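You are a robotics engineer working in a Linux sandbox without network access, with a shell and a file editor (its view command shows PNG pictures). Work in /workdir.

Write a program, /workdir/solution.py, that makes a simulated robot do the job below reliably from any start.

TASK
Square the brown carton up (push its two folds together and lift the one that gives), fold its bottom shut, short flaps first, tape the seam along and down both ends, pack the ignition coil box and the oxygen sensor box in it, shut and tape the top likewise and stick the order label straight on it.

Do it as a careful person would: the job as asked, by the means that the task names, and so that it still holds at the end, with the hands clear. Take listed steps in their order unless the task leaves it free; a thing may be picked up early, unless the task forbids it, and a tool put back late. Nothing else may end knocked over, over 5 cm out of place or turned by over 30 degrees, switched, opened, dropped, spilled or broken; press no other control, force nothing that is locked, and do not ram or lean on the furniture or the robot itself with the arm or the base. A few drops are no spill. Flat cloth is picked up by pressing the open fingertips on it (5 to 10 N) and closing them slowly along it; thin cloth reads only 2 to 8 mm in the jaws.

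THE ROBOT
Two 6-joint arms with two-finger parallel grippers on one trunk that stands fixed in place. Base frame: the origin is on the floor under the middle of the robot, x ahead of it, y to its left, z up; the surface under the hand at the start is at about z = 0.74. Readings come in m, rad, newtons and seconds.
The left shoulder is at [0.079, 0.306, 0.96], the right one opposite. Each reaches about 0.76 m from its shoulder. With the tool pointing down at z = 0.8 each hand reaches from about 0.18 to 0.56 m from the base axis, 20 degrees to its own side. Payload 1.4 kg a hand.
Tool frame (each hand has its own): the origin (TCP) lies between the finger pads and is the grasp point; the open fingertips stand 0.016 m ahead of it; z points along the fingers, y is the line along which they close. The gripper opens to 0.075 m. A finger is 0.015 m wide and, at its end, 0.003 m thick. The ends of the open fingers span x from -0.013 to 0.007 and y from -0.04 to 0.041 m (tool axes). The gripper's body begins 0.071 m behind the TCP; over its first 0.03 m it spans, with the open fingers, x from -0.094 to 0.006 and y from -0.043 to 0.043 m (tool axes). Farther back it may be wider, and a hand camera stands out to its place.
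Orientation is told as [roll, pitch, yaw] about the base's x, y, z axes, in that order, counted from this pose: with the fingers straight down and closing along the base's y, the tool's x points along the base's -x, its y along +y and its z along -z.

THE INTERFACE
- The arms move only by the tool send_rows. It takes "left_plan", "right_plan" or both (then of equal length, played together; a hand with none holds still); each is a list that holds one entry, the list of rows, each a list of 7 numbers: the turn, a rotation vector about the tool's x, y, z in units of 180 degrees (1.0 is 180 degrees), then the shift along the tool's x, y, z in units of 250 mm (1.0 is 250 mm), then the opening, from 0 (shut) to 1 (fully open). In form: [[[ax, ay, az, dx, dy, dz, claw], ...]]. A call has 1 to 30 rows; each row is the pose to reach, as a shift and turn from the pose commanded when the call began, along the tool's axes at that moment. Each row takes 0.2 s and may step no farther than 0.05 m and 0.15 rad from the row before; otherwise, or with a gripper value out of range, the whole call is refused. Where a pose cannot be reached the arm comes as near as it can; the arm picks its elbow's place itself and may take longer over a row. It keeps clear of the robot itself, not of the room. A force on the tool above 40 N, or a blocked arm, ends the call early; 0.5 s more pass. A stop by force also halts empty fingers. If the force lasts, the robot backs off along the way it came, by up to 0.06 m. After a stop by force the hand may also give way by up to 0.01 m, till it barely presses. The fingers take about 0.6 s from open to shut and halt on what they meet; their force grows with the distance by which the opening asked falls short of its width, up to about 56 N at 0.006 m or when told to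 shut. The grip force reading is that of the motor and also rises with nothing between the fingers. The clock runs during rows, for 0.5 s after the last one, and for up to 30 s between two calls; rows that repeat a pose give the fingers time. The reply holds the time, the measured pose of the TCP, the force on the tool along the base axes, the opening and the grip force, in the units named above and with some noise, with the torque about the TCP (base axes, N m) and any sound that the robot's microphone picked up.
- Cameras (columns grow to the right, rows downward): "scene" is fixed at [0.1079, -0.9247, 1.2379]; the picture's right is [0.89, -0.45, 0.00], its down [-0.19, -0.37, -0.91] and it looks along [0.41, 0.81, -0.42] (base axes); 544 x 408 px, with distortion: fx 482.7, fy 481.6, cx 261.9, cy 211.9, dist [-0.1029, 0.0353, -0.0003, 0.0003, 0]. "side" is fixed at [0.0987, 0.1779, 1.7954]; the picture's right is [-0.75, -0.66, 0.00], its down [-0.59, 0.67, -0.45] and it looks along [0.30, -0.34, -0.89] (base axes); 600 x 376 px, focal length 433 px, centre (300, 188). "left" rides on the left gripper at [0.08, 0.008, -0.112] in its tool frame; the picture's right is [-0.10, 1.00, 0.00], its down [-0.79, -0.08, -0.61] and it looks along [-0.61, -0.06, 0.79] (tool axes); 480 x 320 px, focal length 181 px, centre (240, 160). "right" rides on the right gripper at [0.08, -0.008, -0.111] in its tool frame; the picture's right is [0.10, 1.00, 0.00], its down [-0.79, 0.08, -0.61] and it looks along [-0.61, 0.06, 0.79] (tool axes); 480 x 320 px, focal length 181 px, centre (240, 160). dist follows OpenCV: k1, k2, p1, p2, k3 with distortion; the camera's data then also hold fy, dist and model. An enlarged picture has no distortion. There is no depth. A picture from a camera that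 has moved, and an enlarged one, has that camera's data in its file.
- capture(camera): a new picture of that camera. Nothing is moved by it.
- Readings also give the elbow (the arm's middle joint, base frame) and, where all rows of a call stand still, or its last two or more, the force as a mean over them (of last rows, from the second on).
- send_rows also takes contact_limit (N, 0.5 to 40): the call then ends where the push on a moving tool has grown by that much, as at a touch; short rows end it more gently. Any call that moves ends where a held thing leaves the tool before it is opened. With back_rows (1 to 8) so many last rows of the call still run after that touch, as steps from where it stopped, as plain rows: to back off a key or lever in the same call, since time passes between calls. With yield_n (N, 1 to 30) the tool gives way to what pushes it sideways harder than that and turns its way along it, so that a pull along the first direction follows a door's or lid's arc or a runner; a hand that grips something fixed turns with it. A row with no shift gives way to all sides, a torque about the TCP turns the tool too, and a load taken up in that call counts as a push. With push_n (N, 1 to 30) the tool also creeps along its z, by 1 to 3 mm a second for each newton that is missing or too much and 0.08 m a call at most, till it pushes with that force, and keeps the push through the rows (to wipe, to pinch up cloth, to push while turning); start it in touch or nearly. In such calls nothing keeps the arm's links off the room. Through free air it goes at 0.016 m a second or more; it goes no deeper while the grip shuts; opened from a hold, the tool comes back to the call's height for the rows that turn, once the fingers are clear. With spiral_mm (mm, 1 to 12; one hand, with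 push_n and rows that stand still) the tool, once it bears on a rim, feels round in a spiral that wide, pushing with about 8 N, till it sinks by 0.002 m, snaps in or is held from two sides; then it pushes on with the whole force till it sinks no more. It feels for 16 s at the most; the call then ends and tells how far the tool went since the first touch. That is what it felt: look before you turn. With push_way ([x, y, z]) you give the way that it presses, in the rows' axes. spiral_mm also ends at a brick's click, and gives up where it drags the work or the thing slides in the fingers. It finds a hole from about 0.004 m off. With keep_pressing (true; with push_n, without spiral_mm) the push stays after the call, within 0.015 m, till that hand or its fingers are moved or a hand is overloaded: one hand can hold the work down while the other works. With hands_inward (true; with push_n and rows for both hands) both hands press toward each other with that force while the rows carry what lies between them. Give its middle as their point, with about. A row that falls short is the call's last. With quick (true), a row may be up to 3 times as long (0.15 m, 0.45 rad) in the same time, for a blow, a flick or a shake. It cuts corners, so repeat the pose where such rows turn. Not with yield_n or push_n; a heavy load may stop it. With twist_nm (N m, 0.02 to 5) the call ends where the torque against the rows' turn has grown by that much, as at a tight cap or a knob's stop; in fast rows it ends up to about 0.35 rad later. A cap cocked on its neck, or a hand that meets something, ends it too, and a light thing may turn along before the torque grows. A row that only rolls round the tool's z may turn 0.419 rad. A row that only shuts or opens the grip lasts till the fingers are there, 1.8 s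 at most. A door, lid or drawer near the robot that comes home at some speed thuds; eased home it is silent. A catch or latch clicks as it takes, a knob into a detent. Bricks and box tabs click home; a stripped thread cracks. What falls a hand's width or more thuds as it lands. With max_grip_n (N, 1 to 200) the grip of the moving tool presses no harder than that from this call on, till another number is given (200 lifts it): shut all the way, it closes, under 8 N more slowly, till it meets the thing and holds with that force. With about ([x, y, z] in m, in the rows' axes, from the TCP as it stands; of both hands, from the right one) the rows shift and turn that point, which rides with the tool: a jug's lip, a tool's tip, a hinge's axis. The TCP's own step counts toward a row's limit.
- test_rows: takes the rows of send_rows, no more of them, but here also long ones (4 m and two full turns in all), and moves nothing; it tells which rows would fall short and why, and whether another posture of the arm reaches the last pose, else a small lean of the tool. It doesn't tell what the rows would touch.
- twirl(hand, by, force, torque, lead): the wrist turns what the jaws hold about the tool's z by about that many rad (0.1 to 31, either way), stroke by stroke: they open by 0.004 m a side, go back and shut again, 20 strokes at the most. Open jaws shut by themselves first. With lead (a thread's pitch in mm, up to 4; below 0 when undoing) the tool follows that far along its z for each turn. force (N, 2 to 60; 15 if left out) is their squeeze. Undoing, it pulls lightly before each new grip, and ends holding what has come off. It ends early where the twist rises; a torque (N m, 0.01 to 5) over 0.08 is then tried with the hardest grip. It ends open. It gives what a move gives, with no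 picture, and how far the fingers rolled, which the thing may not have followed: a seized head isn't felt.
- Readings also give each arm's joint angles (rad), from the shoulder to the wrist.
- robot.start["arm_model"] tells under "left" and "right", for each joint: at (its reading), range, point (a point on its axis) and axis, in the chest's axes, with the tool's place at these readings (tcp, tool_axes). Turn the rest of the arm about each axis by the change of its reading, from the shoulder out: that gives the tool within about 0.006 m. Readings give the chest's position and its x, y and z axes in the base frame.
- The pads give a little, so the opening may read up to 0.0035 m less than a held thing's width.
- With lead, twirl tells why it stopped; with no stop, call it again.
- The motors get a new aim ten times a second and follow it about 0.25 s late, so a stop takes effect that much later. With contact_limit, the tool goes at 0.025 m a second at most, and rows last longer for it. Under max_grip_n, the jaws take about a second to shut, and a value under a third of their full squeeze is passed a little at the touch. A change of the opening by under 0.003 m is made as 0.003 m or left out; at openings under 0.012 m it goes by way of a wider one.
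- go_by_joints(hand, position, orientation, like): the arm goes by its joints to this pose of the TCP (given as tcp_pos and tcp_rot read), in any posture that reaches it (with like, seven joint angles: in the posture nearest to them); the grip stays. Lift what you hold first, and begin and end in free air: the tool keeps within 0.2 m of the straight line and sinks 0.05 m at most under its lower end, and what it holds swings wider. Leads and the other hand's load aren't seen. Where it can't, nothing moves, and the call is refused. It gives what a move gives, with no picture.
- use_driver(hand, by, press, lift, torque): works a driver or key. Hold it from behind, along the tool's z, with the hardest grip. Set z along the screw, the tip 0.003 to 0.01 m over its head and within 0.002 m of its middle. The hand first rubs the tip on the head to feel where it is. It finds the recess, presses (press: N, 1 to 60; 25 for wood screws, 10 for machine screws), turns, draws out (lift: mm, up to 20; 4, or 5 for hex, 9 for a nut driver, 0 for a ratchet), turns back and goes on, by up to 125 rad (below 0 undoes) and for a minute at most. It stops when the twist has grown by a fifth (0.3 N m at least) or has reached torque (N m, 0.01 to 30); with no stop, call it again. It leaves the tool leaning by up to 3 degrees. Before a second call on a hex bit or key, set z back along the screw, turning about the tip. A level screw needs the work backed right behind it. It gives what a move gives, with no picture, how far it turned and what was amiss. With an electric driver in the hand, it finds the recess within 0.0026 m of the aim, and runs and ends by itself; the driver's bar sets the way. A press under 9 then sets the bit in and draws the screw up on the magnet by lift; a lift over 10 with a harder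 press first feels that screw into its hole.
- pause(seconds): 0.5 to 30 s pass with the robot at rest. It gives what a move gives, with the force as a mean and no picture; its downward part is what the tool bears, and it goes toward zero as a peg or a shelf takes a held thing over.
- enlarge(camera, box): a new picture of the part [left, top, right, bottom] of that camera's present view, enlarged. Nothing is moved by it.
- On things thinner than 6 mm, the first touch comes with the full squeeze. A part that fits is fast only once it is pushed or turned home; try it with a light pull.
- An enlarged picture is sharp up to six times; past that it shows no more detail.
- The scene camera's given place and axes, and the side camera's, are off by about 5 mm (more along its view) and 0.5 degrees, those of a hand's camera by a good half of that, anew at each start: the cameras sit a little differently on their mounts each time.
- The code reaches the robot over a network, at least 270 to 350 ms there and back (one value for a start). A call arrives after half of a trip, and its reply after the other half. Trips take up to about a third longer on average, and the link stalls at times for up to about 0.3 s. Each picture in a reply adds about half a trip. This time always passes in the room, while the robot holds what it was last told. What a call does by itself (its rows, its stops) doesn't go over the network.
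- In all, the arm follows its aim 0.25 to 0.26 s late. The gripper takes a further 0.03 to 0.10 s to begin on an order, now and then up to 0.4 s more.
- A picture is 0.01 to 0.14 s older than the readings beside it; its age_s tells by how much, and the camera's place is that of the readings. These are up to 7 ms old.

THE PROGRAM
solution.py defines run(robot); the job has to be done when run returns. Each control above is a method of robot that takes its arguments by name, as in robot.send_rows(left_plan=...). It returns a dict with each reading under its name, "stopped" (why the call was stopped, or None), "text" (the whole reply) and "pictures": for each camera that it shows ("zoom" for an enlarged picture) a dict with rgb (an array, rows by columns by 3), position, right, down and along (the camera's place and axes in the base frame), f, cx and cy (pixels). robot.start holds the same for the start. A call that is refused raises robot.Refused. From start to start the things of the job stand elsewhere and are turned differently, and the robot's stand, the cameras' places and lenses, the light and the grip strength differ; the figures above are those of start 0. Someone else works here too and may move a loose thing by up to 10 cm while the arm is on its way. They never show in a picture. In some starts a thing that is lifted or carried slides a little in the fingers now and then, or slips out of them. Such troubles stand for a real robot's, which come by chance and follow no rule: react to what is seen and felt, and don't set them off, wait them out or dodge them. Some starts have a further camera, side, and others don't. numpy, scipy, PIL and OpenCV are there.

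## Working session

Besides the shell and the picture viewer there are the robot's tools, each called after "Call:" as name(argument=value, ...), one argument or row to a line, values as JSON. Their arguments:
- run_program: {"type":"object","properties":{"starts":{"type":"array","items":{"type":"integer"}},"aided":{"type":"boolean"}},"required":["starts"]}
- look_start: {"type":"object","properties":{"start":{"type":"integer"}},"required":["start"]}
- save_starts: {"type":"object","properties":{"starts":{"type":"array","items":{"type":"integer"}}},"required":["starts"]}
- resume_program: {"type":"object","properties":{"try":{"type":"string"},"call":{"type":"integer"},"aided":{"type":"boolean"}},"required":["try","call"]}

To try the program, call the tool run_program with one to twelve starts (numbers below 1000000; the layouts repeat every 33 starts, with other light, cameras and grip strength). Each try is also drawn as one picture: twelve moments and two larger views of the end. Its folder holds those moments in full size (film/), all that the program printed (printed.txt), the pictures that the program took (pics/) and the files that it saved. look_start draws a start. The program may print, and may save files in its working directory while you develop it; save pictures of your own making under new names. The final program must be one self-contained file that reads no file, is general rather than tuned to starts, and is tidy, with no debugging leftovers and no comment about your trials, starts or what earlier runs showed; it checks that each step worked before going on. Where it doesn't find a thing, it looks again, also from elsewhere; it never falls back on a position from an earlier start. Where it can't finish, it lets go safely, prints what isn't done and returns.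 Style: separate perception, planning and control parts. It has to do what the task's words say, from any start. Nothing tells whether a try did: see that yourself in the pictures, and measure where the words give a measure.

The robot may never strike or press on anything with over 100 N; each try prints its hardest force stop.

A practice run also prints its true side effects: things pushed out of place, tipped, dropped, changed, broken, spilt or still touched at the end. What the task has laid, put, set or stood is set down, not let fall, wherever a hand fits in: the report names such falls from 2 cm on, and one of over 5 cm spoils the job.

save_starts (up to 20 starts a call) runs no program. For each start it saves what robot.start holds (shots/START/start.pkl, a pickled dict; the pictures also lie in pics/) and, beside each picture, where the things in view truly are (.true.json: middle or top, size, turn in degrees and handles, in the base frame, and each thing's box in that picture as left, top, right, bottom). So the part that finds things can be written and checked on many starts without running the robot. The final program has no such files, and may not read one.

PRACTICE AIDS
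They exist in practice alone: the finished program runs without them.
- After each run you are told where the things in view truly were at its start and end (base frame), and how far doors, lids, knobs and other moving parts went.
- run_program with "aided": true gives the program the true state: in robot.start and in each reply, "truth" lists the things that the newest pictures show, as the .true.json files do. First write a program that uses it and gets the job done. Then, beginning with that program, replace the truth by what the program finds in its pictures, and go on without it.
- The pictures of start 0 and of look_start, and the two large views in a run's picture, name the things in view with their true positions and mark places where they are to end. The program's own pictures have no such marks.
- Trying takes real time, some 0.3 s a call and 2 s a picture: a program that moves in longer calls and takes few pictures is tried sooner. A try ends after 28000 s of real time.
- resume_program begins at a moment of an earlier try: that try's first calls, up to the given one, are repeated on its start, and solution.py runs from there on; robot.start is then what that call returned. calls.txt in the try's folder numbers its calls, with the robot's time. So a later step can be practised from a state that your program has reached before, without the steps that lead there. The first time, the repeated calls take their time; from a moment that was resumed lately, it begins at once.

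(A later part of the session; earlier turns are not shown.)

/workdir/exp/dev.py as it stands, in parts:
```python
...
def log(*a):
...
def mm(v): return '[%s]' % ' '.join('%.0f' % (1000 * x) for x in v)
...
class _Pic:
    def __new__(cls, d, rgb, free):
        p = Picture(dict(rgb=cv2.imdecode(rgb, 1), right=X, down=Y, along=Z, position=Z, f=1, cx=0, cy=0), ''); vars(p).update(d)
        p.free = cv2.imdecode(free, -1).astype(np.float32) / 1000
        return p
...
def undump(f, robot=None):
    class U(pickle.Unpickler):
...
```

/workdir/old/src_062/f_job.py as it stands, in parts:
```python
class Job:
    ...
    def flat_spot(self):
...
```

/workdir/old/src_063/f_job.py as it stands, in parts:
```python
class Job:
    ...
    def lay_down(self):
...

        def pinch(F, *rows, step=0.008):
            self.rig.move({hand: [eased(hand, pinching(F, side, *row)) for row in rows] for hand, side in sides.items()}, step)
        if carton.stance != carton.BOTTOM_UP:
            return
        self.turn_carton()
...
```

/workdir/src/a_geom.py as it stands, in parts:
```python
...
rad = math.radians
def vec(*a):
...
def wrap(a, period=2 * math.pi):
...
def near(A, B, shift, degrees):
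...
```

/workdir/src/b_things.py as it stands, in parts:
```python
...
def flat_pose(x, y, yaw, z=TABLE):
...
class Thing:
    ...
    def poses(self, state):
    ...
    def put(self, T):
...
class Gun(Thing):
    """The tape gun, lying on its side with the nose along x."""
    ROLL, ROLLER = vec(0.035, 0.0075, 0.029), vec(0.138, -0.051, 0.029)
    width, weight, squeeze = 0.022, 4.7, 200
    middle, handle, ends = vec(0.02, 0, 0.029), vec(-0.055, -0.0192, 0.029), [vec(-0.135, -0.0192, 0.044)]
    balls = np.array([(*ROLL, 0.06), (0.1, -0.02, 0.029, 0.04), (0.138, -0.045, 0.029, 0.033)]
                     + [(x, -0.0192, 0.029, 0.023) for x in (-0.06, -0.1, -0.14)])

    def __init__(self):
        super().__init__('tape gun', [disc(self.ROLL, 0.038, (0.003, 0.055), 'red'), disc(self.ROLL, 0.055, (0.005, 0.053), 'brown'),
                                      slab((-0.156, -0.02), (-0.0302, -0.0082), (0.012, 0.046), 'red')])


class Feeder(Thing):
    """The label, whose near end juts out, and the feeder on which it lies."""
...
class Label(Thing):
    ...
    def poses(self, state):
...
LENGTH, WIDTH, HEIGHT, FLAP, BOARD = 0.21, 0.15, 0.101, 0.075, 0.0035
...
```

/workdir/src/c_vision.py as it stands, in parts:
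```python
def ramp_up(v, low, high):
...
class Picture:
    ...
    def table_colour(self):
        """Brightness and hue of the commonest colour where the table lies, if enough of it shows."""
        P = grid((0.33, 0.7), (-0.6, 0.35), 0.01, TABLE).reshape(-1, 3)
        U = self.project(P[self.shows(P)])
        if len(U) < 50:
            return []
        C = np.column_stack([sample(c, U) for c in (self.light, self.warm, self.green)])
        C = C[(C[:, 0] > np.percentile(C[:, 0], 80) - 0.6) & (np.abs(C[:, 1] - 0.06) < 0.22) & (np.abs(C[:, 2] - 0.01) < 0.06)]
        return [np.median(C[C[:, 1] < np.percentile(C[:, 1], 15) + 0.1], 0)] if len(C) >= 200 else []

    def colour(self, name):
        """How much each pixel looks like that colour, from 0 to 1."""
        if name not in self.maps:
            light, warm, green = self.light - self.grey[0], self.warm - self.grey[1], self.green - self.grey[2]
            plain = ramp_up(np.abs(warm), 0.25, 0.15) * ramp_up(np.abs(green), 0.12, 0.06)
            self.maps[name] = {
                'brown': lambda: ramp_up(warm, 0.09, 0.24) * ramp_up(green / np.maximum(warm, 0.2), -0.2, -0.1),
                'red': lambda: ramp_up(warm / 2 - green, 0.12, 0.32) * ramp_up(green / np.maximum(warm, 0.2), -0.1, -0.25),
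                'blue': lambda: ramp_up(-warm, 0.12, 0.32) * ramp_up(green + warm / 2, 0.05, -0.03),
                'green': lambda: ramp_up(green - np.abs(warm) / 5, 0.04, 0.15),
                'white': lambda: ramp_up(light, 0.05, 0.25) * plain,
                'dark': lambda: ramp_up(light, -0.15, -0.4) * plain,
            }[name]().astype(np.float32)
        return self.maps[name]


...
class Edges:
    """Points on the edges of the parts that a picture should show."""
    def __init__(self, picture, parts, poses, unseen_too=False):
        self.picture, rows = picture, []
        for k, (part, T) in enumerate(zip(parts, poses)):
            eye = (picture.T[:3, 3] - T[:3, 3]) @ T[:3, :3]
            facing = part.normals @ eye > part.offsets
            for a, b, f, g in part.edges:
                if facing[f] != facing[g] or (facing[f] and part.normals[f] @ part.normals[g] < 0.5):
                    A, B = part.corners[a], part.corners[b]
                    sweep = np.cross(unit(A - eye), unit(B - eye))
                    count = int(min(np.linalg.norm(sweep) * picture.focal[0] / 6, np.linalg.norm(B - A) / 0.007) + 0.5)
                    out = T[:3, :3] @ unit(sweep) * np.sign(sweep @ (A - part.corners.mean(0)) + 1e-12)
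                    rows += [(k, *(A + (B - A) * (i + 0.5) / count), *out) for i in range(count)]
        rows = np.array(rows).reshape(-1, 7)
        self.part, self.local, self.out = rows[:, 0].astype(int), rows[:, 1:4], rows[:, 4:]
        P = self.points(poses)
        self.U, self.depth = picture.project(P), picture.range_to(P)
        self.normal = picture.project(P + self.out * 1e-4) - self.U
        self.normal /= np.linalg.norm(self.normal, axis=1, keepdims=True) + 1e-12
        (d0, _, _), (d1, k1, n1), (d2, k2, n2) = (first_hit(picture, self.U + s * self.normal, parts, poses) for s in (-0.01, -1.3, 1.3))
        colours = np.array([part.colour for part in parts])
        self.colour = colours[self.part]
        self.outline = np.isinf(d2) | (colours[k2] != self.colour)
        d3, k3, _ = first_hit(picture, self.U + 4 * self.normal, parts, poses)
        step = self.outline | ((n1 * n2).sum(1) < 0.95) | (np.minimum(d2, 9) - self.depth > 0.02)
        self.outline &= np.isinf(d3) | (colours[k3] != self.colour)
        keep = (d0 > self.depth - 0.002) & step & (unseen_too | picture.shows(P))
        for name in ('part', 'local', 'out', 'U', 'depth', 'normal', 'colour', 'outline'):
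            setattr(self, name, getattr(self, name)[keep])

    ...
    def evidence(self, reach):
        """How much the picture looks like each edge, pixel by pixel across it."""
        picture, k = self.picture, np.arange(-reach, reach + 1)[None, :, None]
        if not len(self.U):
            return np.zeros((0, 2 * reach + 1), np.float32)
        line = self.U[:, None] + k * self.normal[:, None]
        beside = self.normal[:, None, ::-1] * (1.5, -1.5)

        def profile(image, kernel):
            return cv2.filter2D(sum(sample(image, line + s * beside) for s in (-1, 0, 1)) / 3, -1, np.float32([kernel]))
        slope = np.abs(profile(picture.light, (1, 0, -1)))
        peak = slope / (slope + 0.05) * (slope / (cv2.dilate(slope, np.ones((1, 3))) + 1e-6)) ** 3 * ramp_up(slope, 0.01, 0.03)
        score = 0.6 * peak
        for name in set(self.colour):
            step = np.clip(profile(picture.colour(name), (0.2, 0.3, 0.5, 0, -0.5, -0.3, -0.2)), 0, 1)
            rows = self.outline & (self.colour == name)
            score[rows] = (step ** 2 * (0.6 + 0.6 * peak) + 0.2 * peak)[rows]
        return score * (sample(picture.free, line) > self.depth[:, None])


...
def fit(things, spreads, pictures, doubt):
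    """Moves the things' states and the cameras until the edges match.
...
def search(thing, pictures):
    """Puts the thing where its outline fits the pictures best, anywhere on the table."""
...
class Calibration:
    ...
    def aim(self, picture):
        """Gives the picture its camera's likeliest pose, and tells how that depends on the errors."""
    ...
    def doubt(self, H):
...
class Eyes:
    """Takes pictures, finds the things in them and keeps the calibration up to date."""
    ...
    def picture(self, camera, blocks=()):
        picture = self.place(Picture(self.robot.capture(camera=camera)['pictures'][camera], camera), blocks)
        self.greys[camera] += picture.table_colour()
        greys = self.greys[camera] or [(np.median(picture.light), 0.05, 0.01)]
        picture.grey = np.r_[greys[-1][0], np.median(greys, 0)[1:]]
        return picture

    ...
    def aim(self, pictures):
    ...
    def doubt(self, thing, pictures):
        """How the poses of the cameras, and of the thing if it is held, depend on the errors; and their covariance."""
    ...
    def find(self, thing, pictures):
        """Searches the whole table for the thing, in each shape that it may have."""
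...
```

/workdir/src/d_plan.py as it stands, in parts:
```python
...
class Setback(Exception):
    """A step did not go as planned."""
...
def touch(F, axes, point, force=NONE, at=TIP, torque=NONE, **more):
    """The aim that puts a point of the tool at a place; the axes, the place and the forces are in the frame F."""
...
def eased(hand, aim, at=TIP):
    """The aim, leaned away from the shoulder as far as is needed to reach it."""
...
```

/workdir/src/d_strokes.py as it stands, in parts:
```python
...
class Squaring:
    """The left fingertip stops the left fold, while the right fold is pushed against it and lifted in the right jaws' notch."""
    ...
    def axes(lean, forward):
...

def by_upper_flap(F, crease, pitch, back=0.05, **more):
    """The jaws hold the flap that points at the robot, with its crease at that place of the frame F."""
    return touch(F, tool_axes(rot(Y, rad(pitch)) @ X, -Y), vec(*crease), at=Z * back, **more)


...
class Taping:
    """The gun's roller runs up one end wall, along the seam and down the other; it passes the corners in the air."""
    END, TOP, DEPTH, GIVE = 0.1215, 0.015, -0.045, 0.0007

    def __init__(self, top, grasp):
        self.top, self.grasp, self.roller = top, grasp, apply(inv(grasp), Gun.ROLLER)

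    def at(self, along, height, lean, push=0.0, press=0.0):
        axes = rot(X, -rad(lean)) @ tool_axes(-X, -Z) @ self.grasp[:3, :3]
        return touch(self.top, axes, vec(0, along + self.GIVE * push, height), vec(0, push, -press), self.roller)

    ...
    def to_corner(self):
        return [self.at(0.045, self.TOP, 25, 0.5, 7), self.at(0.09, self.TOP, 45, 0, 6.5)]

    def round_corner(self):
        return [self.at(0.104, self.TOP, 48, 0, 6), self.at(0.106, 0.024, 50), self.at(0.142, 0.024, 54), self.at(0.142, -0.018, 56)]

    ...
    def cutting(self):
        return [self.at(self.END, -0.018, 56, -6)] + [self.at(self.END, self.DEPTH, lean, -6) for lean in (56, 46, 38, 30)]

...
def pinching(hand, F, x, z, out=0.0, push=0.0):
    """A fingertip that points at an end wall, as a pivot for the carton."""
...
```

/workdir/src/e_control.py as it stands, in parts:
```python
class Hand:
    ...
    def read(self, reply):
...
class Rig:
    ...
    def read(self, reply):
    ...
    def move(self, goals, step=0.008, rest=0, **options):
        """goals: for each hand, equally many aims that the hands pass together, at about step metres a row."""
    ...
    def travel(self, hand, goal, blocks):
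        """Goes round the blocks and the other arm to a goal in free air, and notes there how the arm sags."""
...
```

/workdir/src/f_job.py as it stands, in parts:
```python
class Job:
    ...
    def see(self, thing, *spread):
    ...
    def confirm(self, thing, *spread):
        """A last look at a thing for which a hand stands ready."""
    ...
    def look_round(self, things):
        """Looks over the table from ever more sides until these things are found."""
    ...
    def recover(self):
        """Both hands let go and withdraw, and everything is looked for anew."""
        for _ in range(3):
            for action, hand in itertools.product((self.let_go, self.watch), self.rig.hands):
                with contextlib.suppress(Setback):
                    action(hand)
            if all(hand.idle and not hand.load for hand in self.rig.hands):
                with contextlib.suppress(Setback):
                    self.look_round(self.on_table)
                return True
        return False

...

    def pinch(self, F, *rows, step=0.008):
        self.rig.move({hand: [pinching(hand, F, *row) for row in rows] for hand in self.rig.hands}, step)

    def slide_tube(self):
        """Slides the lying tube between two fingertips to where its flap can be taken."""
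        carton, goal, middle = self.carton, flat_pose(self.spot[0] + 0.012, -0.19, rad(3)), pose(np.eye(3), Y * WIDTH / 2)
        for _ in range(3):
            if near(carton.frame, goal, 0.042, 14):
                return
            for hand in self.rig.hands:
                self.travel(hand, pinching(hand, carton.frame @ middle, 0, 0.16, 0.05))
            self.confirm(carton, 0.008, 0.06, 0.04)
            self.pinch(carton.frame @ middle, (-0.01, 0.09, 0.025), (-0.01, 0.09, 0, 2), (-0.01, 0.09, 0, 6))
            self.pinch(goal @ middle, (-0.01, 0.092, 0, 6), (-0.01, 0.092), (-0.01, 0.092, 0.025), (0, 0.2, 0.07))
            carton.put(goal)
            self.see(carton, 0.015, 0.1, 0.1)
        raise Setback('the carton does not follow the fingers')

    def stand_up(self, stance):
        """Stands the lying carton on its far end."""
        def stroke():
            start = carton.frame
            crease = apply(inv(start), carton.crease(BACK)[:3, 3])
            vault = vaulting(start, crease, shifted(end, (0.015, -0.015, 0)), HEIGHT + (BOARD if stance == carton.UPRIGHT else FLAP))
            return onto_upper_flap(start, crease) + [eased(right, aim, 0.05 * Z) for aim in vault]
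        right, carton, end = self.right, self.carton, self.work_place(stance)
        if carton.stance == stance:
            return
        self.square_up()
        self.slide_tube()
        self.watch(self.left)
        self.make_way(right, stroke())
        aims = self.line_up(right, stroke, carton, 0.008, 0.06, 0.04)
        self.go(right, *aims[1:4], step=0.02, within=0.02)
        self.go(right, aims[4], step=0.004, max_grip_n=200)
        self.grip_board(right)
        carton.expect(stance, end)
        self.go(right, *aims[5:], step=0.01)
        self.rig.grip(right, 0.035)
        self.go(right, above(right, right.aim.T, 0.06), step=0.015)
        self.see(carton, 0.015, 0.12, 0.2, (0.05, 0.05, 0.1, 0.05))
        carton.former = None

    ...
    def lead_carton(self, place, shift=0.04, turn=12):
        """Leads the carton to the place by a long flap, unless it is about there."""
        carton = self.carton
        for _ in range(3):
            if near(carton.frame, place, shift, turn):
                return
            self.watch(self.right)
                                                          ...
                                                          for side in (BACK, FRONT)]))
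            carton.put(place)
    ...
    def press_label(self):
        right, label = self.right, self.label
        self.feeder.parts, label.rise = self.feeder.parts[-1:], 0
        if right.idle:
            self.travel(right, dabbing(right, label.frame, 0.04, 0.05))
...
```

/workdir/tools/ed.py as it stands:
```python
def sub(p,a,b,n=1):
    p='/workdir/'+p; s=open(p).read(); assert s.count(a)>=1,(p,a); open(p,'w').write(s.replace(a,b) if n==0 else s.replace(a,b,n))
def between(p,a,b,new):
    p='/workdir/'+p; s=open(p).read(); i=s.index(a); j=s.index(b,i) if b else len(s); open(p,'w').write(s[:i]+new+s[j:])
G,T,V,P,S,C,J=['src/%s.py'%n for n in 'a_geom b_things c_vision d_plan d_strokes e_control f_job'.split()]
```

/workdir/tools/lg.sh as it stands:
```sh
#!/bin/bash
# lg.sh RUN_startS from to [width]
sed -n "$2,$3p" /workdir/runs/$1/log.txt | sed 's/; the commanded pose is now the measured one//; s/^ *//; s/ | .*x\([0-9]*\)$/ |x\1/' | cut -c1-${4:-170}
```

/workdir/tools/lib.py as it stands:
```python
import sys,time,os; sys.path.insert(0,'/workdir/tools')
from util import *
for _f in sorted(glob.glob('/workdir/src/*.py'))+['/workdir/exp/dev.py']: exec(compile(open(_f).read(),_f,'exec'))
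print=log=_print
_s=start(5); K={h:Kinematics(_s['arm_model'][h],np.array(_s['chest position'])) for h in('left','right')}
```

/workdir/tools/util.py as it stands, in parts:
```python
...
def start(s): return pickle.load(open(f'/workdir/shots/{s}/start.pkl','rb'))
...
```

Call:
resume_program(
  try="063_start25",
  call=64,
  aided=true,
)

```text
start 25: the program ran to its end; ended at 220 s after 34 calls; force stops 0; side effects: none; picture: runs/064_start25/film.png
truly, at the start (base frame, m): brown carton middle [0.431, -0.244, 0.742], turned -113.0 degrees; ignition coil box middle [0.426, 0.196, 0.762], turned 117.0 degrees; brown carton inside top [0.39, -0.227, 0.818], turned -113.0 degrees; oxygen sensor box middle [0.417, -0.031, 0.76], turned -132.0 degrees; order label middle [0.554, 0.071, 0.815], turned -126.0 degrees; brown carton front bottom flap middle [0.349, -0.21, 0.742], turned to 0.0 degrees (shut 90.0, open 0.0); brown carton left bottom flap middle [0.365, -0.183, 0.748], turned to 0.0 degrees (shut 90.0, open 0.0); brown carton back bottom flap middle [0.292, -0.348, 0.751], turned to 0.0 degrees (shut 90.0, open 0.0); brown carton left wall middle [0.443, -0.216, 0.748], turned to 2.0 degrees (shut 90.0, open 0.0); brown carton back wall middle [0.373, -0.382, 0.751], turned to 178.0 degrees (shut 90.0, open 0.0); brown carton left top flap middle [0.521, -0.249, 0.748], turned to 0.0 degrees (shut 90.0, open 0.0); brown carton front top flap middle [0.513, -0.278, 0.742], turned to 0.0 degrees (shut 90.0, open 0.0); brown carton back top flap middle [0.455, -0.416, 0.751], turned to 0.0 degrees (shut 90.0, open 0.0)
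truly, at the end (base frame, m): brown carton middle [0.374, 0.071, 0.742], turned -91.0 degrees; ignition coil box middle [0.427, 0.25, 0.762], turned 129.0 degrees; brown carton inside top [0.33, 0.073, 0.818], turned -91.0 degrees; oxygen sensor box middle [0.538, 0.199, 0.76], turned -104.0 degrees; order label middle [0.554, 0.071, 0.815], turned -126.0 degrees; brown carton back wall middle [0.372, -0.021, 0.863], turned to 128.2 degrees (shut 90.0, open 0.0); brown carton back top flap middle [0.461, -0.023, 0.863], turned to 0.1 degrees (shut 90.0, open 0.0); brown carton left wall middle [0.376, 0.132, 0.804], turned to 51.8 degrees (shut 90.0, open 0.0); brown carton left top flap middle [0.461, 0.129, 0.804], turned to 0.8 degrees (shut 90.0, open 0.0); brown carton back bottom flap middle [0.283, -0.019, 0.863], turned to 0.1 degrees (shut 90.0, open 0.0); brown carton left bottom flap middle [0.291, 0.133, 0.804], turned to 0.4 degrees (shut 90.0, open 0.0); brown carton front top flap middle [0.463, 0.069, 0.742], turned to 0.9 degrees (shut 90.0, open 0.0); brown carton right wall middle [0.371, -0.081, 0.802], turned to 51.8 degrees (shut 90.0, open 0.0); brown carton right top flap middle [0.456, -0.084, 0.801], turned to -1.3 degrees (shut 90.0, open 0.0); brown carton front bottom flap middle [0.286, 0.074, 0.742], turned to 0.0 degrees (shut 90.0, open 0.0); label feeder middle [0.58, 0.052, 0.777], turned -126.0 degrees
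truly, parts that move: brown carton front bottom flap turns from 90 (shut) to 0 (open) degrees: 0 at the start, 0 to 0 on the way, 0 at the end; brown carton left bottom flap turns from 90 (shut) to 0 (open) degrees: 0 at the start, 0 to 0.4 on the way, 0.4 at the end; brown carton back bottom flap turns from 90 (shut) to 0 (open) degrees: 0 at the start, 0 to 0.1 on the way, 0.1 at the end; brown carton left wall turns from 90 (shut) to 0 (open) degrees: 2 at the start, 2 to 135 on the way, 51.8 at the end; brown carton back wall turns from 90 (shut) to 0 (open) degrees: 178 at the start, 45 to 178 on the way, 128.2 at the end; brown carton left top flap turns from 90 (shut) to 0 (open) degrees: 0 at the start, 0 to 4.2 on the way, 0.8 at the end; brown carton front top flap turns from 90 (shut) to 0 (open) degrees: 0 at the start, 0 to 1.3 on the way, 0.9 at the end; brown carton back top flap turns from 90 (shut) to 0 (open) degrees: 0 at the start, 0 to 0.1 on the way, 0.1 at the end
```

Call:
resume_program(
  try="063_start29",
  call=170,
  aided=true,
)

```text
start 29: the program ran to its end; ended at 561 s after 56 calls; force stops 0; side effects: none; picture: runs/065_start29/film.png
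truly, at the start (base frame, m): brown carton middle [0.502, -0.283, 0.742], turned -89.0 degrees; ignition coil box middle [0.361, -0.031, 0.762], turned 23.0 degrees; brown carton inside top [0.458, -0.284, 0.818], turned -89.0 degrees; oxygen sensor box middle [0.598, -0.014, 0.76], turned -169.0 degrees; order label middle [0.459, 0.135, 0.815], turned -99.0 degrees; brown carton left bottom flap middle [0.417, -0.254, 0.748], turned to 0.0 degrees (shut 90.0, open 0.0); brown carton front bottom flap middle [0.414, -0.284, 0.742], turned to 0.0 degrees (shut 90.0, open 0.0); brown carton back bottom flap middle [0.416, -0.434, 0.751], turned to 0.0 degrees (shut 90.0, open 0.0); brown carton left wall middle [0.502, -0.253, 0.748], turned to 2.0 degrees (shut 90.0, open 0.0); brown carton right bottom flap middle [0.42, -0.464, 0.744], turned to -0.0 degrees (shut 90.0, open 0.0); label feeder middle [0.491, 0.13, 0.777], turned -99.0 degrees; brown carton back wall middle [0.504, -0.433, 0.751], turned to 178.0 degrees (shut 90.0, open 0.0); brown carton right wall middle [0.505, -0.463, 0.744], turned to 2.0 degrees (shut 90.0, open 0.0); brown carton left top flap middle [0.587, -0.252, 0.748], turned to 0.0 degrees (shut 90.0, open 0.0); brown carton front top flap middle [0.591, -0.282, 0.742], turned to 0.0 degrees (shut 90.0, open 0.0); brown carton back top flap middle [0.593, -0.432, 0.751], turned to 0.0 degrees (shut 90.0, open 0.0)
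truly, at the end (base frame, m): brown carton middle [0.367, -0.167, 0.866], turned -39.0 degrees; ignition coil box middle [0.345, 0.218, 0.762], turned 45.0 degrees; brown carton inside top [0.416, -0.108, 0.911], turned -39.0 degrees; oxygen sensor box middle [0.35, 0.104, 0.76], turned -165.0 degrees; order label middle [0.459, 0.135, 0.815], turned -99.0 degrees; brown carton right wall middle [0.5, -0.176, 0.866], turned to 89.2 degrees (shut 90.0, open 0.0); brown carton right bottom flap middle [0.47, -0.152, 0.913], turned to 90.0 degrees (shut 90.0, open 0.0); brown carton right top flap middle [0.499, -0.177, 0.782], turned to -0.0 degrees (shut 90.0, open 0.0); brown carton front bottom flap middle [0.392, -0.138, 0.917], turned to 90.2 degrees (shut 90.0, open 0.0); brown carton left bottom flap middle [0.364, -0.065, 0.913], turned to 90.0 degrees (shut 90.0, open 0.0); brown carton front top flap middle [0.367, -0.167, 0.778], turned to -0.2 degrees (shut 90.0, open 0.0); brown carton back bottom flap middle [0.442, -0.079, 0.917], turned to 90.3 degrees (shut 90.0, open 0.0); leaflet middle [0.779, -0.293, 0.873], turned -87.0 degrees; brown carton left wall middle [0.335, -0.04, 0.866], turned to 89.2 degrees (shut 90.0, open 0.0); brown carton back wall middle [0.467, -0.05, 0.866], turned to 90.8 degrees (shut 90.0, open 0.0); red tape gun middle [0.459, -0.656, 0.769], turned 24.0 degrees
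truly, parts that move: brown carton left bottom flap turns from 90 (shut) to 0 (open) degrees: 0 at the start, 0 to 135.4 on the way, 90 at the end; brown carton front bottom flap turns from 90 (shut) to 0 (open) degrees: 0 at the start, -0.1 to 90.3 on the way, 90.2 at the end; brown carton back bottom flap turns from 90 (shut) to 0 (open) degrees: 0 at the start, -11.4 to 90.3 on the way, 90.3 at the end; brown carton left wall turns from 90 (shut) to 0 (open) degrees: 2 at the start, 2 to 135 on the way, 89.2 at the end; brown carton right bottom flap turns from 90 (shut) to 0 (open) degrees: -0 at the start, -0 to 135.3 on the way, 90 at the end; brown carton back wall turns from 90 (shut) to 0 (open) degrees: 178 at the start, 45 to 178 on the way, 90.8 at the end; brown carton right wall turns from 90 (shut) to 0 (open) degrees: 2 at the start, 2 to 135 on the way, 89.2 at the end; brown carton left top flap turns from 90 (shut) to 0 (open) degrees: 0 at the start, 0 to 3.5 on the way, 1.1 at the end
```

Call:
resume_program(
  try="063_start3",
  call=460,
  aided=true,
)

```text
start 3: the program ran to its end; ended at 1250 s after 7 calls; force stops 0; side effects: none; picture: runs/066_start3/film.png
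truly, at the start (base frame, m): ignition coil box middle [0.389, 0.324, 0.762], turned 121.0 degrees; brown carton inside top [0.468, 0.01, 0.818], turned -96.0 degrees; oxygen sensor box middle [0.353, 0.149, 0.76], turned 93.0 degrees; order label middle [0.514, 0.231, 0.815], turned -89.0 degrees; brown carton back bottom flap middle [0.409, -0.135, 0.751], turned to 0.0 degrees (shut 90.0, open 0.0); brown carton front bottom flap middle [0.424, 0.014, 0.742], turned to 0.0 degrees (shut 90.0, open 0.0); brown carton right bottom flap middle [0.41, -0.165, 0.744], turned to -0.0 degrees (shut 90.0, open 0.0); brown carton left bottom flap middle [0.431, 0.044, 0.748], turned to 0.0 degrees (shut 90.0, open 0.0); label feeder middle [0.547, 0.232, 0.777], turned -89.0 degrees; brown carton back wall middle [0.498, -0.144, 0.751], turned to 178.0 degrees (shut 90.0, open 0.0); brown carton right wall middle [0.495, -0.174, 0.744], turned to 2.0 degrees (shut 90.0, open 0.0); brown carton left wall middle [0.515, 0.035, 0.748], turned to 2.0 degrees (shut 90.0, open 0.0); brown carton back top flap middle [0.586, -0.153, 0.751], turned to 0.0 degrees (shut 90.0, open 0.0); brown carton right top flap middle [0.579, -0.182, 0.744], turned to -0.0 degrees (shut 90.0, open 0.0); brown carton front top flap middle [0.601, -0.003, 0.742], turned to 0.0 degrees (shut 90.0, open 0.0); brown carton left top flap middle [0.6, 0.027, 0.748], turned to 0.0 degrees (shut 90.0, open 0.0)
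truly, at the end (base frame, m): brown carton middle [0.465, -0.054, 0.792], turned -40.0 degrees; order label middle [0.514, 0.231, 0.815], turned -89.0 degrees; label feeder middle [0.547, 0.232, 0.777], turned -89.0 degrees; brown carton back top flap middle [0.392, -0.144, 0.843], turned to 90.3 degrees (shut 90.0, open 0.0); brown carton back wall middle [0.368, -0.173, 0.792], turned to 90.5 degrees (shut 90.0, open 0.0); brown carton right top flap middle [0.469, -0.157, 0.839], turned to 90.0 degrees (shut 90.0, open 0.0); brown carton left wall middle [0.334, -0.046, 0.792], turned to 89.5 degrees (shut 90.0, open 0.0); brown carton left top flap middle [0.364, -0.07, 0.839], turned to 90.0 degrees (shut 90.0, open 0.0); brown carton front top flap middle [0.441, -0.083, 0.843], turned to 90.3 degrees (shut 90.0, open 0.0); brown carton right wall middle [0.499, -0.182, 0.792], turned to 89.5 degrees (shut 90.0, open 0.0); brown carton back bottom flap middle [0.392, -0.144, 0.742], turned to 90.0 degrees (shut 90.0, open 0.0); red tape gun middle [0.481, -0.61, 0.769], turned 25.0 degrees
truly, parts that move: brown carton back bottom flap turns from 90 (shut) to 0 (open) degrees: 0 at the start, -11 to 90.3 on the way, 90 at the end; brown carton front bottom flap turns from 90 (shut) to 0 (open) degrees: 0 at the start, 0 to 90.3 on the way, 90 at the end; brown carton right bottom flap turns from 90 (shut) to 0 (open) degrees: -0 at the start, -0 to 130.3 on the way, 89.7 at the end; brown carton left bottom flap turns from 90 (shut) to 0 (open) degrees: 0 at the start, 0 to 130.9 on the way, 89.7 at the end; brown carton back wall turns from 90 (shut) to 0 (open) degrees: 178 at the start, 45 to 178 on the way, 90.5 at the end; brown carton right wall turns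 from 90 (shut) to 0 (open) degrees: 2 at the start, 2 to 135 on the way, 89.5 at the end; brown carton left wall turns from 90 (shut) to 0 (open) degrees: 2 at the start, 2 to 135 on the way, 89.5 at the end; brown carton back top flap turns from 90 (shut) to 0 (open) degrees: 0 at the start, -1.5 to 90.3 on the way, 90.3 at the end
```

```bash
cd /workdir; tools/lg.sh 064_start25 1 9 190;  tools/lg.sh 065_start29 1 99 230 | sed 's/ C\[.*//; s/lw=.*lb=[0-9]*//' | grep -E "HELD|FEEL|TAPE|TEXT| R\[|FAIL|put:" | sed 's/TEXT send_rows//'; tools/lg.sh 066_start3 1 9 190 | sed 's/ C\[.*//'
```

```text
STEP 5 stand it on end t=151 call=66 real=3
. 156 c67 slide_tube:1827 |l [312 -24 900] e[2 -0 -0] F[-0 1 1] w12.6 C[346 -179 742] -77 t0 lw=86
. 158 c68 slide_tube:1827 |r [380 -335 902] e[0 -1 2] F[-1 0 1] w38.9 C[346 -179 742] -77 t0 lw=86
m15 ok carton [362 -252] [12.8 85.7 0.0 0.0 -0.0 -0.0] E[-0 -0 -0] -0 t0 lw=86 |x6
. 165 c72 slide_tube:1829 |l [317 -83 845] e[6 -8 15] F[-1 5 2] w0.0 |r [357 -286 828] e[-2 2 -2] F[0 -7 -2] w0.0 C[335 -137 749] -79 t3 lw=58
. 174 c74 slide_tube:1830 |l [412 62 942] e[-2 -2 2] F[0 0 -1] w0.4 |r [432 -294 937] e[-0 0 -3] F[-2 3 -0] w0.0 C[392 -66 742] -80 t0 lw=60
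m16 ok carton [406 -140] [9.3 59.9 0.0 0.0 -0.0 -0.0] E[2 -0 -0] -1 t0 lw=60 |x2
. 178 c78 slide_tube:1827 |l [369 88 903] e[1 -2 3] F[0 -1 1] w0.4 C[392 -66 742] -80 t0 lw=60
. 181 c79 slide_tube:1827 |r [416 -225 898] e[-3 -2 -2] F[0 0 1] w0.0 C[392 -66 742] -80 t0 lw=60
. 468 c196 tape:1945 |r [576 -225 1085] e[-2 -1 4] F[2 -1 -4] w21.8 R[14 -161 -10]
m33 ok carton [414 -110] [50.9 89.1 40.3 88.9 45.8 85.9] E[-2 -1 -1] -0 t90  ; HELD slip [-1 0 -1] [0.0 5.7 -0.0] roller [22 -159 -17] R[14 -161 -10] |x5
 ['heard: rip']
. 481 c202 tape:1950 |r [546 -200 1058] e[1 0 2] F[8 -5 -3] w21.8 R[-3 -119 -38]
FEEL [2 -2 2]
 ['heard: rip']
 ['heard: rip']
. 490 c204 tape:1952 |r [517 -176 1119] e[1 -0 -1] F[-2 0 1] w21.8 R[-5 -100 19]
FEEL [0 -3 -1]
 ['heard: rip, rip']
. 493 c205 tape:1954 |r [446 -118 1120] e[3 -1 1] F[1 -1 4] w21.8 R[-6 -18 19]
 ['heard: rip, rip, rip, rip, rip']
. 508 c208 tape:1956 |r [271 20 1081] e[2 -5 -4] F[0 -1 2] w21.8 R[-11 87 15]
FEEL [-7 -9 -1]
 ['heard: rip']
. 513 c209 tape:1958 |r [207 75 1032] e[0 0 5] F[-0 0 -3] w21.8 R[-2 148 -18]
 ['heard: rip']
. 516 c211 tape:1960 |r [224 60 1035] e[-2 1 7] F[-4 3 -5] w21.8 R[-3 125 -16]
FEEL [2 2 7]
 ['heard: rip, snap']
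. 521 c212 tape:1962 |r [278 20 1058] e[-2 4 11] F[-5 5 -4] w21.8 R[0 131 -36]
. 530 c215 tape:1964 |r [371 -56 1198] e[2 1 5] F[-1 -1 -6] w21.8 R[1 55 97]
. 544 c218 put:1701 |r [414 -692 792] e[-1 -2 6] F[-3 6 -3] w21.8
. 546 c219 put:1702 |r [422 -692 761] e[7 -2 8] F[-3 3 3] w21.8
TAPE 34 39 42 48 47 47 47 45 45 45 43 44 44 45 47 60 60 60
STEP 20 lay the label on t=1240 call=462 real=4
. 1243 c463 watch:1572 |r [329 -287 1020] e[-4 2 -4] F[1 -1 0] w75.0 lw=90 ft=90 rt=90 bt=90 lt=90
. 1248 c464 take_label:2045 |l [426 218 865] e[-5 1 0] F[-1 0 1] w35.7 lw=90 ft=90 rt=90 bt=90 lt=90
m73 NO label [509 228] [0.6] E[-5 -3] -0 t0 |x3
m74 NO label [670 -162] [75.0] E[156 -393] -16 t0 |x1
FAILED Setback('the order label is not to be seen') [('lay_label', 2057), ('take_label', 2045), ('line_up', 1591), ('confirm', 1584), ('see', 1578)]
```

```bash
cd /workdir; grep -h " m33 " runs/065_start29/log.txt | sed 's/.*| //';  grep -h " m73 " runs/06[36]_start3/log.txt | sed 's/.*| //'; grep -h -A1 "lay_label:1951" runs/063_start*/log.txt | grep " m[0-9]" | sed 's/.*| //'; python3 -c "
import cv2,numpy as np
a=cv2.imread('runs/065_start29/m033.jpg');b=cv2.imread('runs/066_start3/m073.jpg')
a[427:,640:]=b[:427,:1280]
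cv2.imwrite('/tmp/v.jpg',a)"
```

```text
sc106/110 ri43/52 le74/103 si62/70 x5
le54/89 ri24/32 si34/55 x5
le1/90 ri24/33 si35/55 x3
le64/99 ri27/33 si40/66 x25
le65/94 ri25/33 si28/54 x14
le66/94 si24/47 sc31/40 x5
le54/89 ri24/32 si34/55 x5
le63/93 si22/42 sc27/40 x7
le66/97 ri19/29 si36/60 x8
```

View /tmp/v.jpg

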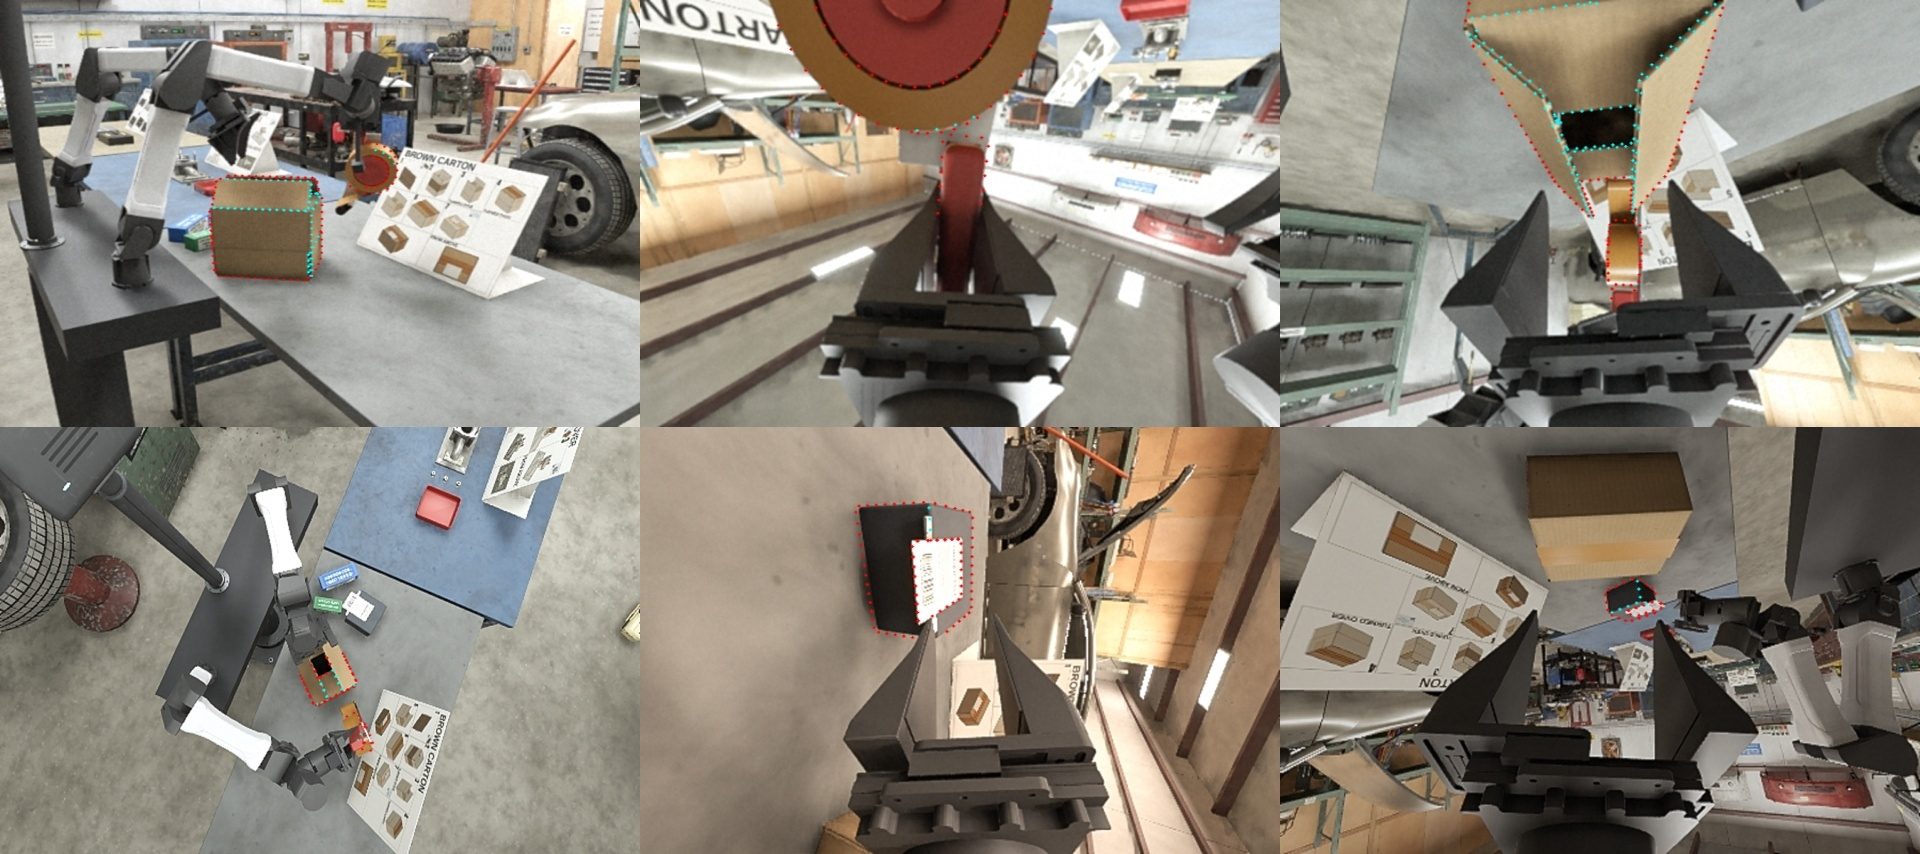

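```bash
cd /workdir && cat > /tmp/t1.py <<'E'
exec(open('/workdir/tools/lib.py').read())
for r in ('063','066'):
    things,sp,pics,cal,TR=undump('runs/%s_start3/m073.pkl'%r)
    for p in pics: print(r,p.camera,p.grey,p.table_colour(),p.rgb.mean((0,1)))
    p=pics[0]; print([ (p.light[v,u],p.warm[v,u],p.green[v,u]) for u,v in ((100,100),(185,100),(232,90))])
job,dev=undump('runs/063_start3/s20.pkl')
for c in ('left','right'): print(c,np.round(np.array(job.eyes.greys[c])[::2,:2].T*100).astype(int))
E
python3 /tmp/t1.py | sed 's/np.float32//g' | cut -c1-250
```

```text
063 left [5.072 0.212 0.011] [array([5.088, 0.192, 0.009], dtype=float32)] [134.922 117.254  99.827]
063 right [4.896 0.096 0.015] [array([4.894, 0.091, 0.016], dtype=float32)] [109.42  100.716  90.421]
063 side [ 4.887  0.216 -0.003] [array([ 4.888,  0.215, -0.005], dtype=float32)] [128.169 112.157  99.986]
[((4.9924006), (0.21198463), (0.010703087)), ((3.6964405), (0.19685674), (-0.019997358)), ((5.534483), (0.091747284), (0.012719631))]
066 left [5.569 0.212 0.011] [array([5.57 , 0.029, 0.004], dtype=float32)] [146.494 128.017 109.46 ]
066 right [4.86  0.096 0.015] [array([4.86 , 0.092, 0.016], dtype=float32)] [105.291  96.83   86.878]
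066 side [ 4.9    0.216 -0.003] [array([ 4.901,  0.214, -0.005], dtype=float32)] [130.091 113.928 101.599]
[((5.0830846), (0.20484495), (0.008318901)), ((3.763745), (0.20452452), (0.011210203)), ((5.5782447), (0.010682583), (0.0077147484))]
left [[501 506 494 492 499 499 493 507 489 506 503 496 514 504 503 505 502 509 505 499 498]
 [ 21  21  21  22  22  22  22  21  21  21  21  21  21  21  21  22  21  21  22  21  21]]
right [[492 493 497 482 491 491 491 481 487 487 491 495 491 483 493 497 483 485 489 499 495 484 490 498 499 497 500]
 [ 10   9   9  11   9  10  10  11  11  11  10  10   9  10  10   9  10  10  10   9   9  10  10   9   9   9   9]]
```

```bash
cd /workdir && cat > /tmp/t1.py <<'E'
exec(open('/workdir/tools/lib.py').read())
import re
ims=[]
for s in (4,8,17,26,28):
    L=open('runs/063_start%d/log.txt'%s).read().split('\n')
    i=[i for i,l in enumerate(L) if 'lay_label:1951' in l][0]; m=int(re.search(r'm(\d+) ',L[i+1]).group(1))
    things,sp,pics,cal,TR=undump('runs/063_start%d/m%03d.pkl'%(s,m))
    H=np.vstack([cal.aim(p) for p in pics]); fit(things,sp,pics,cal.doubt(H)); t=things[0]
    for p in pics:
        if p.camera not in('left','side'): continue
        e=Edges(p,t.parts,t.poses(t.state)); ok=e.evidence(8)[:,6:11].max(1)>.25
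        c=e.U.mean(0); r=np.ptp(e.U,axis=0).max()*.65; k=150/r
        im=cv2.warpAffine(p.rgb[:,:,::-1].copy(),np.array([[k,0,150-k*c[0]],[0,k,150-k*c[1]]]),(300,300),flags=cv2.INTER_CUBIC)
        for u,o,g in zip(e.U,e.outline,ok):
            if o: cv2.circle(im,tuple(np.round((u-c)*k+150).astype(int)),2,(0,255,0) if g else (0,0,255),-1)
        ims.append(im)
ims+=[0*ims[0]]*(-len(ims)%5)
cv2.imwrite('/tmp/v.jpg',np.vstack([np.hstack(ims[i:i+5]) for i in range(0,len(ims),5)]))
E
python3 /tmp/t1.py
```

```text
(no output)
```

View /tmp/v.jpg

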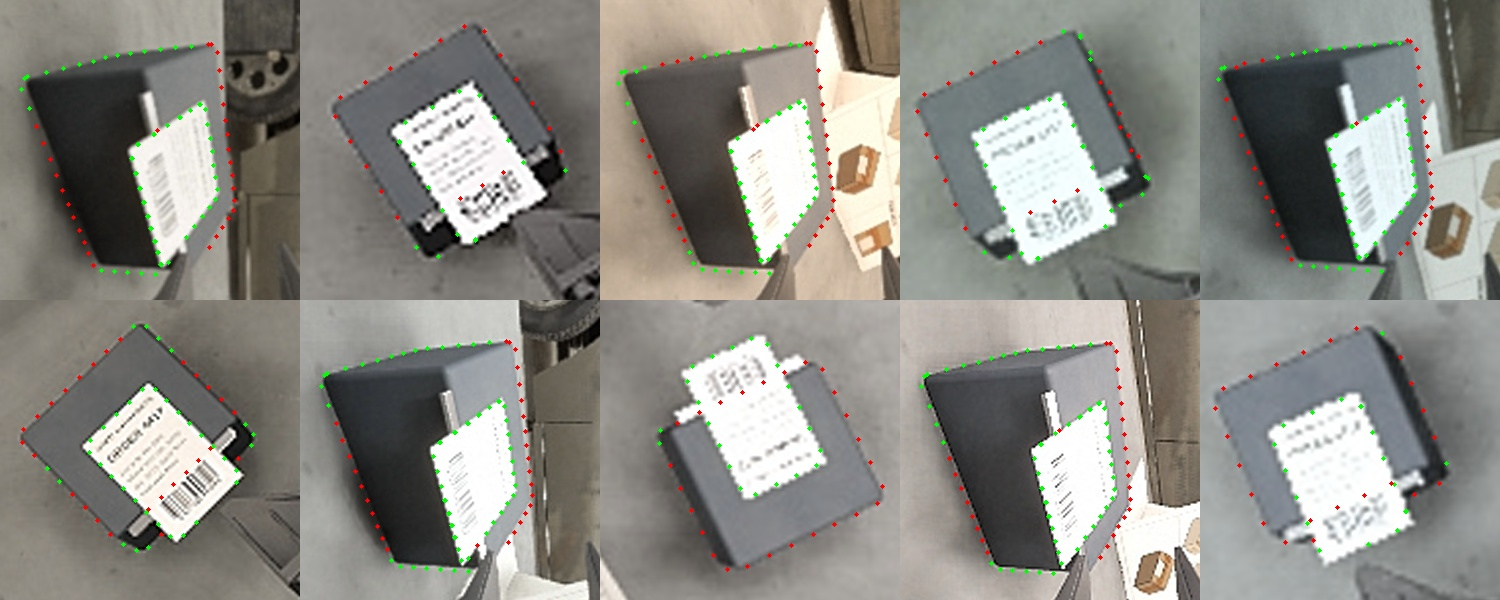

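```bash
cd /workdir && cat > /tmp/e2.py <<'E'
exec(open('/workdir/tools/ed.py').read())
sub(V,"""                'dark': lambda: ramp_up(light, -0.15, -0.4) * plain,
""","")
sub(V,"""            plain = ramp_up(np.abs(warm), 0.25, 0.15) * ramp_up(np.abs(green), 0.12, 0.06)
""","")
sub(V,"ramp_up(light, 0.05, 0.25) * plain,","ramp_up(light, 0.05, 0.25) * ramp_up(np.abs(warm + self.grey[1] / 2), 0.27, 0.17) * ramp_up(np.abs(green), 0.12, 0.06),")
sub(V,"self.outline &= np.isinf(d3) | (colours[k3] != self.colour)","self.outline &= (np.isinf(d3) | (colours[k3] != self.colour)) & (self.colour != 'grey')")
sub(T,"'dark'","'grey'",0)
sub(V,"        C = C[(C[:, 0] > np.percentile(C[:, 0], 80) - 0.6) & (np.abs(C[:, 1] - 0.06) < 0.22) & (np.abs(C[:, 2] - 0.01) < 0.06)]",
"        C = C[((C > (np.percentile(C[:, 0], 80) - 0.6, -0.16, -0.05)) & (C < (5.48, 0.29, 0.07))).all(1)]")
sub(V,"""        picture.grey = np.r_[greys[-1][0], np.median(greys, 0)[1:]]
""","""        picture.grey = np.median(greys, 0)
        picture.grey[0] += np.clip(greys[-1][0] - picture.grey[0], -0.15, 0.1)
""")
sub(J,"        self.feeder.parts, label.rise = self.feeder.parts[-1:], 0\n","        label.rise = 0\n")
sub(J,"self.look_round(self.on_table)","self.look_round([thing for thing in self.on_table if not (thing is self.feeder and self.label)])")
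# taping
sub(T,"vec(0.138, -0.051, 0.029)","vec(0.141, -0.051, 0.029)")
sub(S,"0.1215, 0.015, -0.045, 0.0007","0.1215, 0.014, -0.048, 0.0004")
sub(S,"self.at(0.045, self.TOP, 25, 0.5, 7), self.at(0.09, self.TOP, 45, 0, 6.5)","self.at(0.045, self.TOP, 25, 1, 7), self.at(0.086, self.TOP, 45, 1.2, 6.5)")
sub(S,"self.at(0.104, self.TOP, 48, 0, 6)","self.at(0.099, self.TOP, 48, 1.2, 6)")
sub(S,"[self.at(self.END, self.DEPTH, lean, -6) for","[self.at(self.END, self.DEPTH, lean, -6, 1) for")
# low pinch for the lying tube
between(J,"    def pinch(self","    def stand_up(",'''    def slide_tube(self):
        """Slides the lying tube between two fingertips to where its flap can be taken."""
        carton, goal = self.carton, flat_pose(self.spot[0] + 0.012, self.flat_spot[1, 3] + 0.015, rad(3))
        for _ in range(3):
            if near(carton.frame, goal, 0.045, 14):
                return
            for hand in self.rig.hands:
                self.travel(hand, sliding(hand, carton.frame, goal)[0])
            self.confirm(carton, 0.008, 0.06, 0.04)
            self.rig.move({hand: sliding(hand, carton.frame, goal) for hand in self.rig.hands})
            carton.put(goal)
            self.see(carton, 0.015, 0.1, 0.1)
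        raise Setback('the carton does not follow the fingers')

''')
sub(J,"""        carton = self.carton
        if carton.stance != carton.BOTTOM_UP:""","""        def pinch(F, *rows, step=0.008):
            self.rig.move({hand: [pinching(hand, F, *row) for row in rows] for hand in self.rig.hands}, step)
        carton = self.carton
        if carton.stance != carton.BOTTOM_UP:""")
sub(J,"self.pinch(","pinch(",0)
sub(S,"def by_upper_flap(",'''def sliding(hand, start, goal):
    """A fingertip at the foot of a side wall; the right one is the higher, so that the tube stays open."""
    left, lean, height = (1, 32, 0.007) if hand.side == 'left' else (-1, 48, 0.018)

    def at(F, out=0.0, up=0.0, push=0.0):
        return eased(hand, touch(F, Squaring.axes(-left * lean, 5), vec(-0.01, WIDTH / 2 + left * (0.111 + out), height + up), -Y * left * push, width=0))
    return [at(start, 0.04, 0.12), at(start, 0.025), at(start), at(start, push=4), at(goal, push=4), at(goal), at(goal, 0.025), at(goal, 0.05, 0.17)]


def by_upper_flap(''')
E
python3 /tmp/e2.py; cat > /tmp/t1.py <<'E'
exec(open('/workdir/tools/lib.py').read())
for f in sorted(glob.glob('runs/06[23]_start*/m004.pkl')):
    try: things,sp,pics,cal,TR=undump(f)
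    except Exception as e: print(f,e); continue
    e=Eyes.__new__(Eyes); e.calibration=cal; t=Feeder(); r=e.find(t,pics); x=TR['order label']
    print(f.split('/')[1],'%.2f'%r,mm(t.state[:2]-x['centre'][:2]),'%.0f'%wrap(math.degrees(t.state[2])-x['yaw']-90,180),end=' | ')
E
python3 /tmp/t1.py
```

```text
Traceback (most recent call last):
  File "/tmp/t1.py", line 5, in <module>
    e=Eyes.__new__(Eyes); e.calibration=cal; t=Feeder(); r=e.find(t,pics); x=TR['order label']
                                                           ~~~~~~^^^^^^^^
  File "/workdir/src/c_vision.py", line 461, in find
    found = self.follow(thing, thing.spread(0.015, 0.15, *thing.play), pictures)
  File "/workdir/src/c_vision.py", line 451, in follow
    found = self.match([thing], [spread], pictures)
  File "/workdir/src/c_vision.py", line 432, in match
    twists, covariance, (found, sought) = fit(things, spreads, pictures, doubt)
                                          ~~~^^^^^^^^^^^^^^^^^^^^^^^^^^^^^^^^^^
  File "/workdir/src/c_vision.py", line 215, in fit
    evidence = np.vstack([e.evidence(reach) for e in edges])
                          ~~~~~~~~~~^^^^^^^
  File "/workdir/src/c_vision.py", line 158, in evidence
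    step = np.clip(profile(picture.colour(name), (0.2, 0.3, 0.5, 0, -0.5, -0.3, -0.2)), 0, 1)
                           ~~~~~~~~~~~~~~^^^^^^
  File "/workdir/src/c_vision.py", line 86, in colour
    self.maps[name] = {
                      ~
KeyError: np.str_('grey')
```

```bash
cd /workdir && sed -i 's/for name in set(self.colour):/for name in set(self.colour[self.outline]):/' src/c_vision.py && python3 /tmp/t1.py; echo; python3 tools/dry.py 25 7 2>&1 | cut -c1-200 | tail; python3 - <<'E'
import re,glob
print(sorted({int(re.search(r'start(\d+)',f).group(1)) for f in glob.glob('/workdir/runs/*_start*')}))
E
```

```text
062_start1 1.00 [-13 -2] -0 | 062_start10 1.00 [-7 -1] -0 | 062_start17 0.99 [-10 -0] -1 | 062_start2 1.00 [-9 1] 0 | 062_start24 1.00 [-4 0] -0 | 062_start29 1.00 [-3 0] 0 | 062_start3 1.00 [-4 -4] -0 | 062_start4 1.00 [-10 -7] -0 | 062_start7 0.99 [-9 -2] -0 | 062_start8 0.99 [-5 2] 1 | 063_start1 1.00 [-13 -2] -0 | 063_start17 0.99 [-10 -1] -0 | 063_start24 1.00 [-4 1] -0 | 063_start25 0.97 [-2 3] 0 | 063_start26 1.00 [-2 -2] -0 | 063_start28 1.00 [-1 1] -0 | 063_start29 1.00 [-3 -0] 0 | 063_start3 1.00 [-4 -5] -0 | 063_start30 1.00 [-4 -4] -1 | 063_start4 1.00 [-10 -7] -0 | 063_start7 0.99 [-7 -2] -0 | 063_start8 0.99 [-5 2] 1 | 
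25 0.415  268 calls 53 looks 990 s cpu 35 | 13 pack obstr=0.006 ml=0.008 (5s)
7 0.415  270 calls 53 looks 1003 s cpu 29 | 
[0, 1, 2, 3, 4, 5, 6, 7, 8, 10, 13, 14, 17, 21, 24, 25, 26, 28, 29, 30]
```

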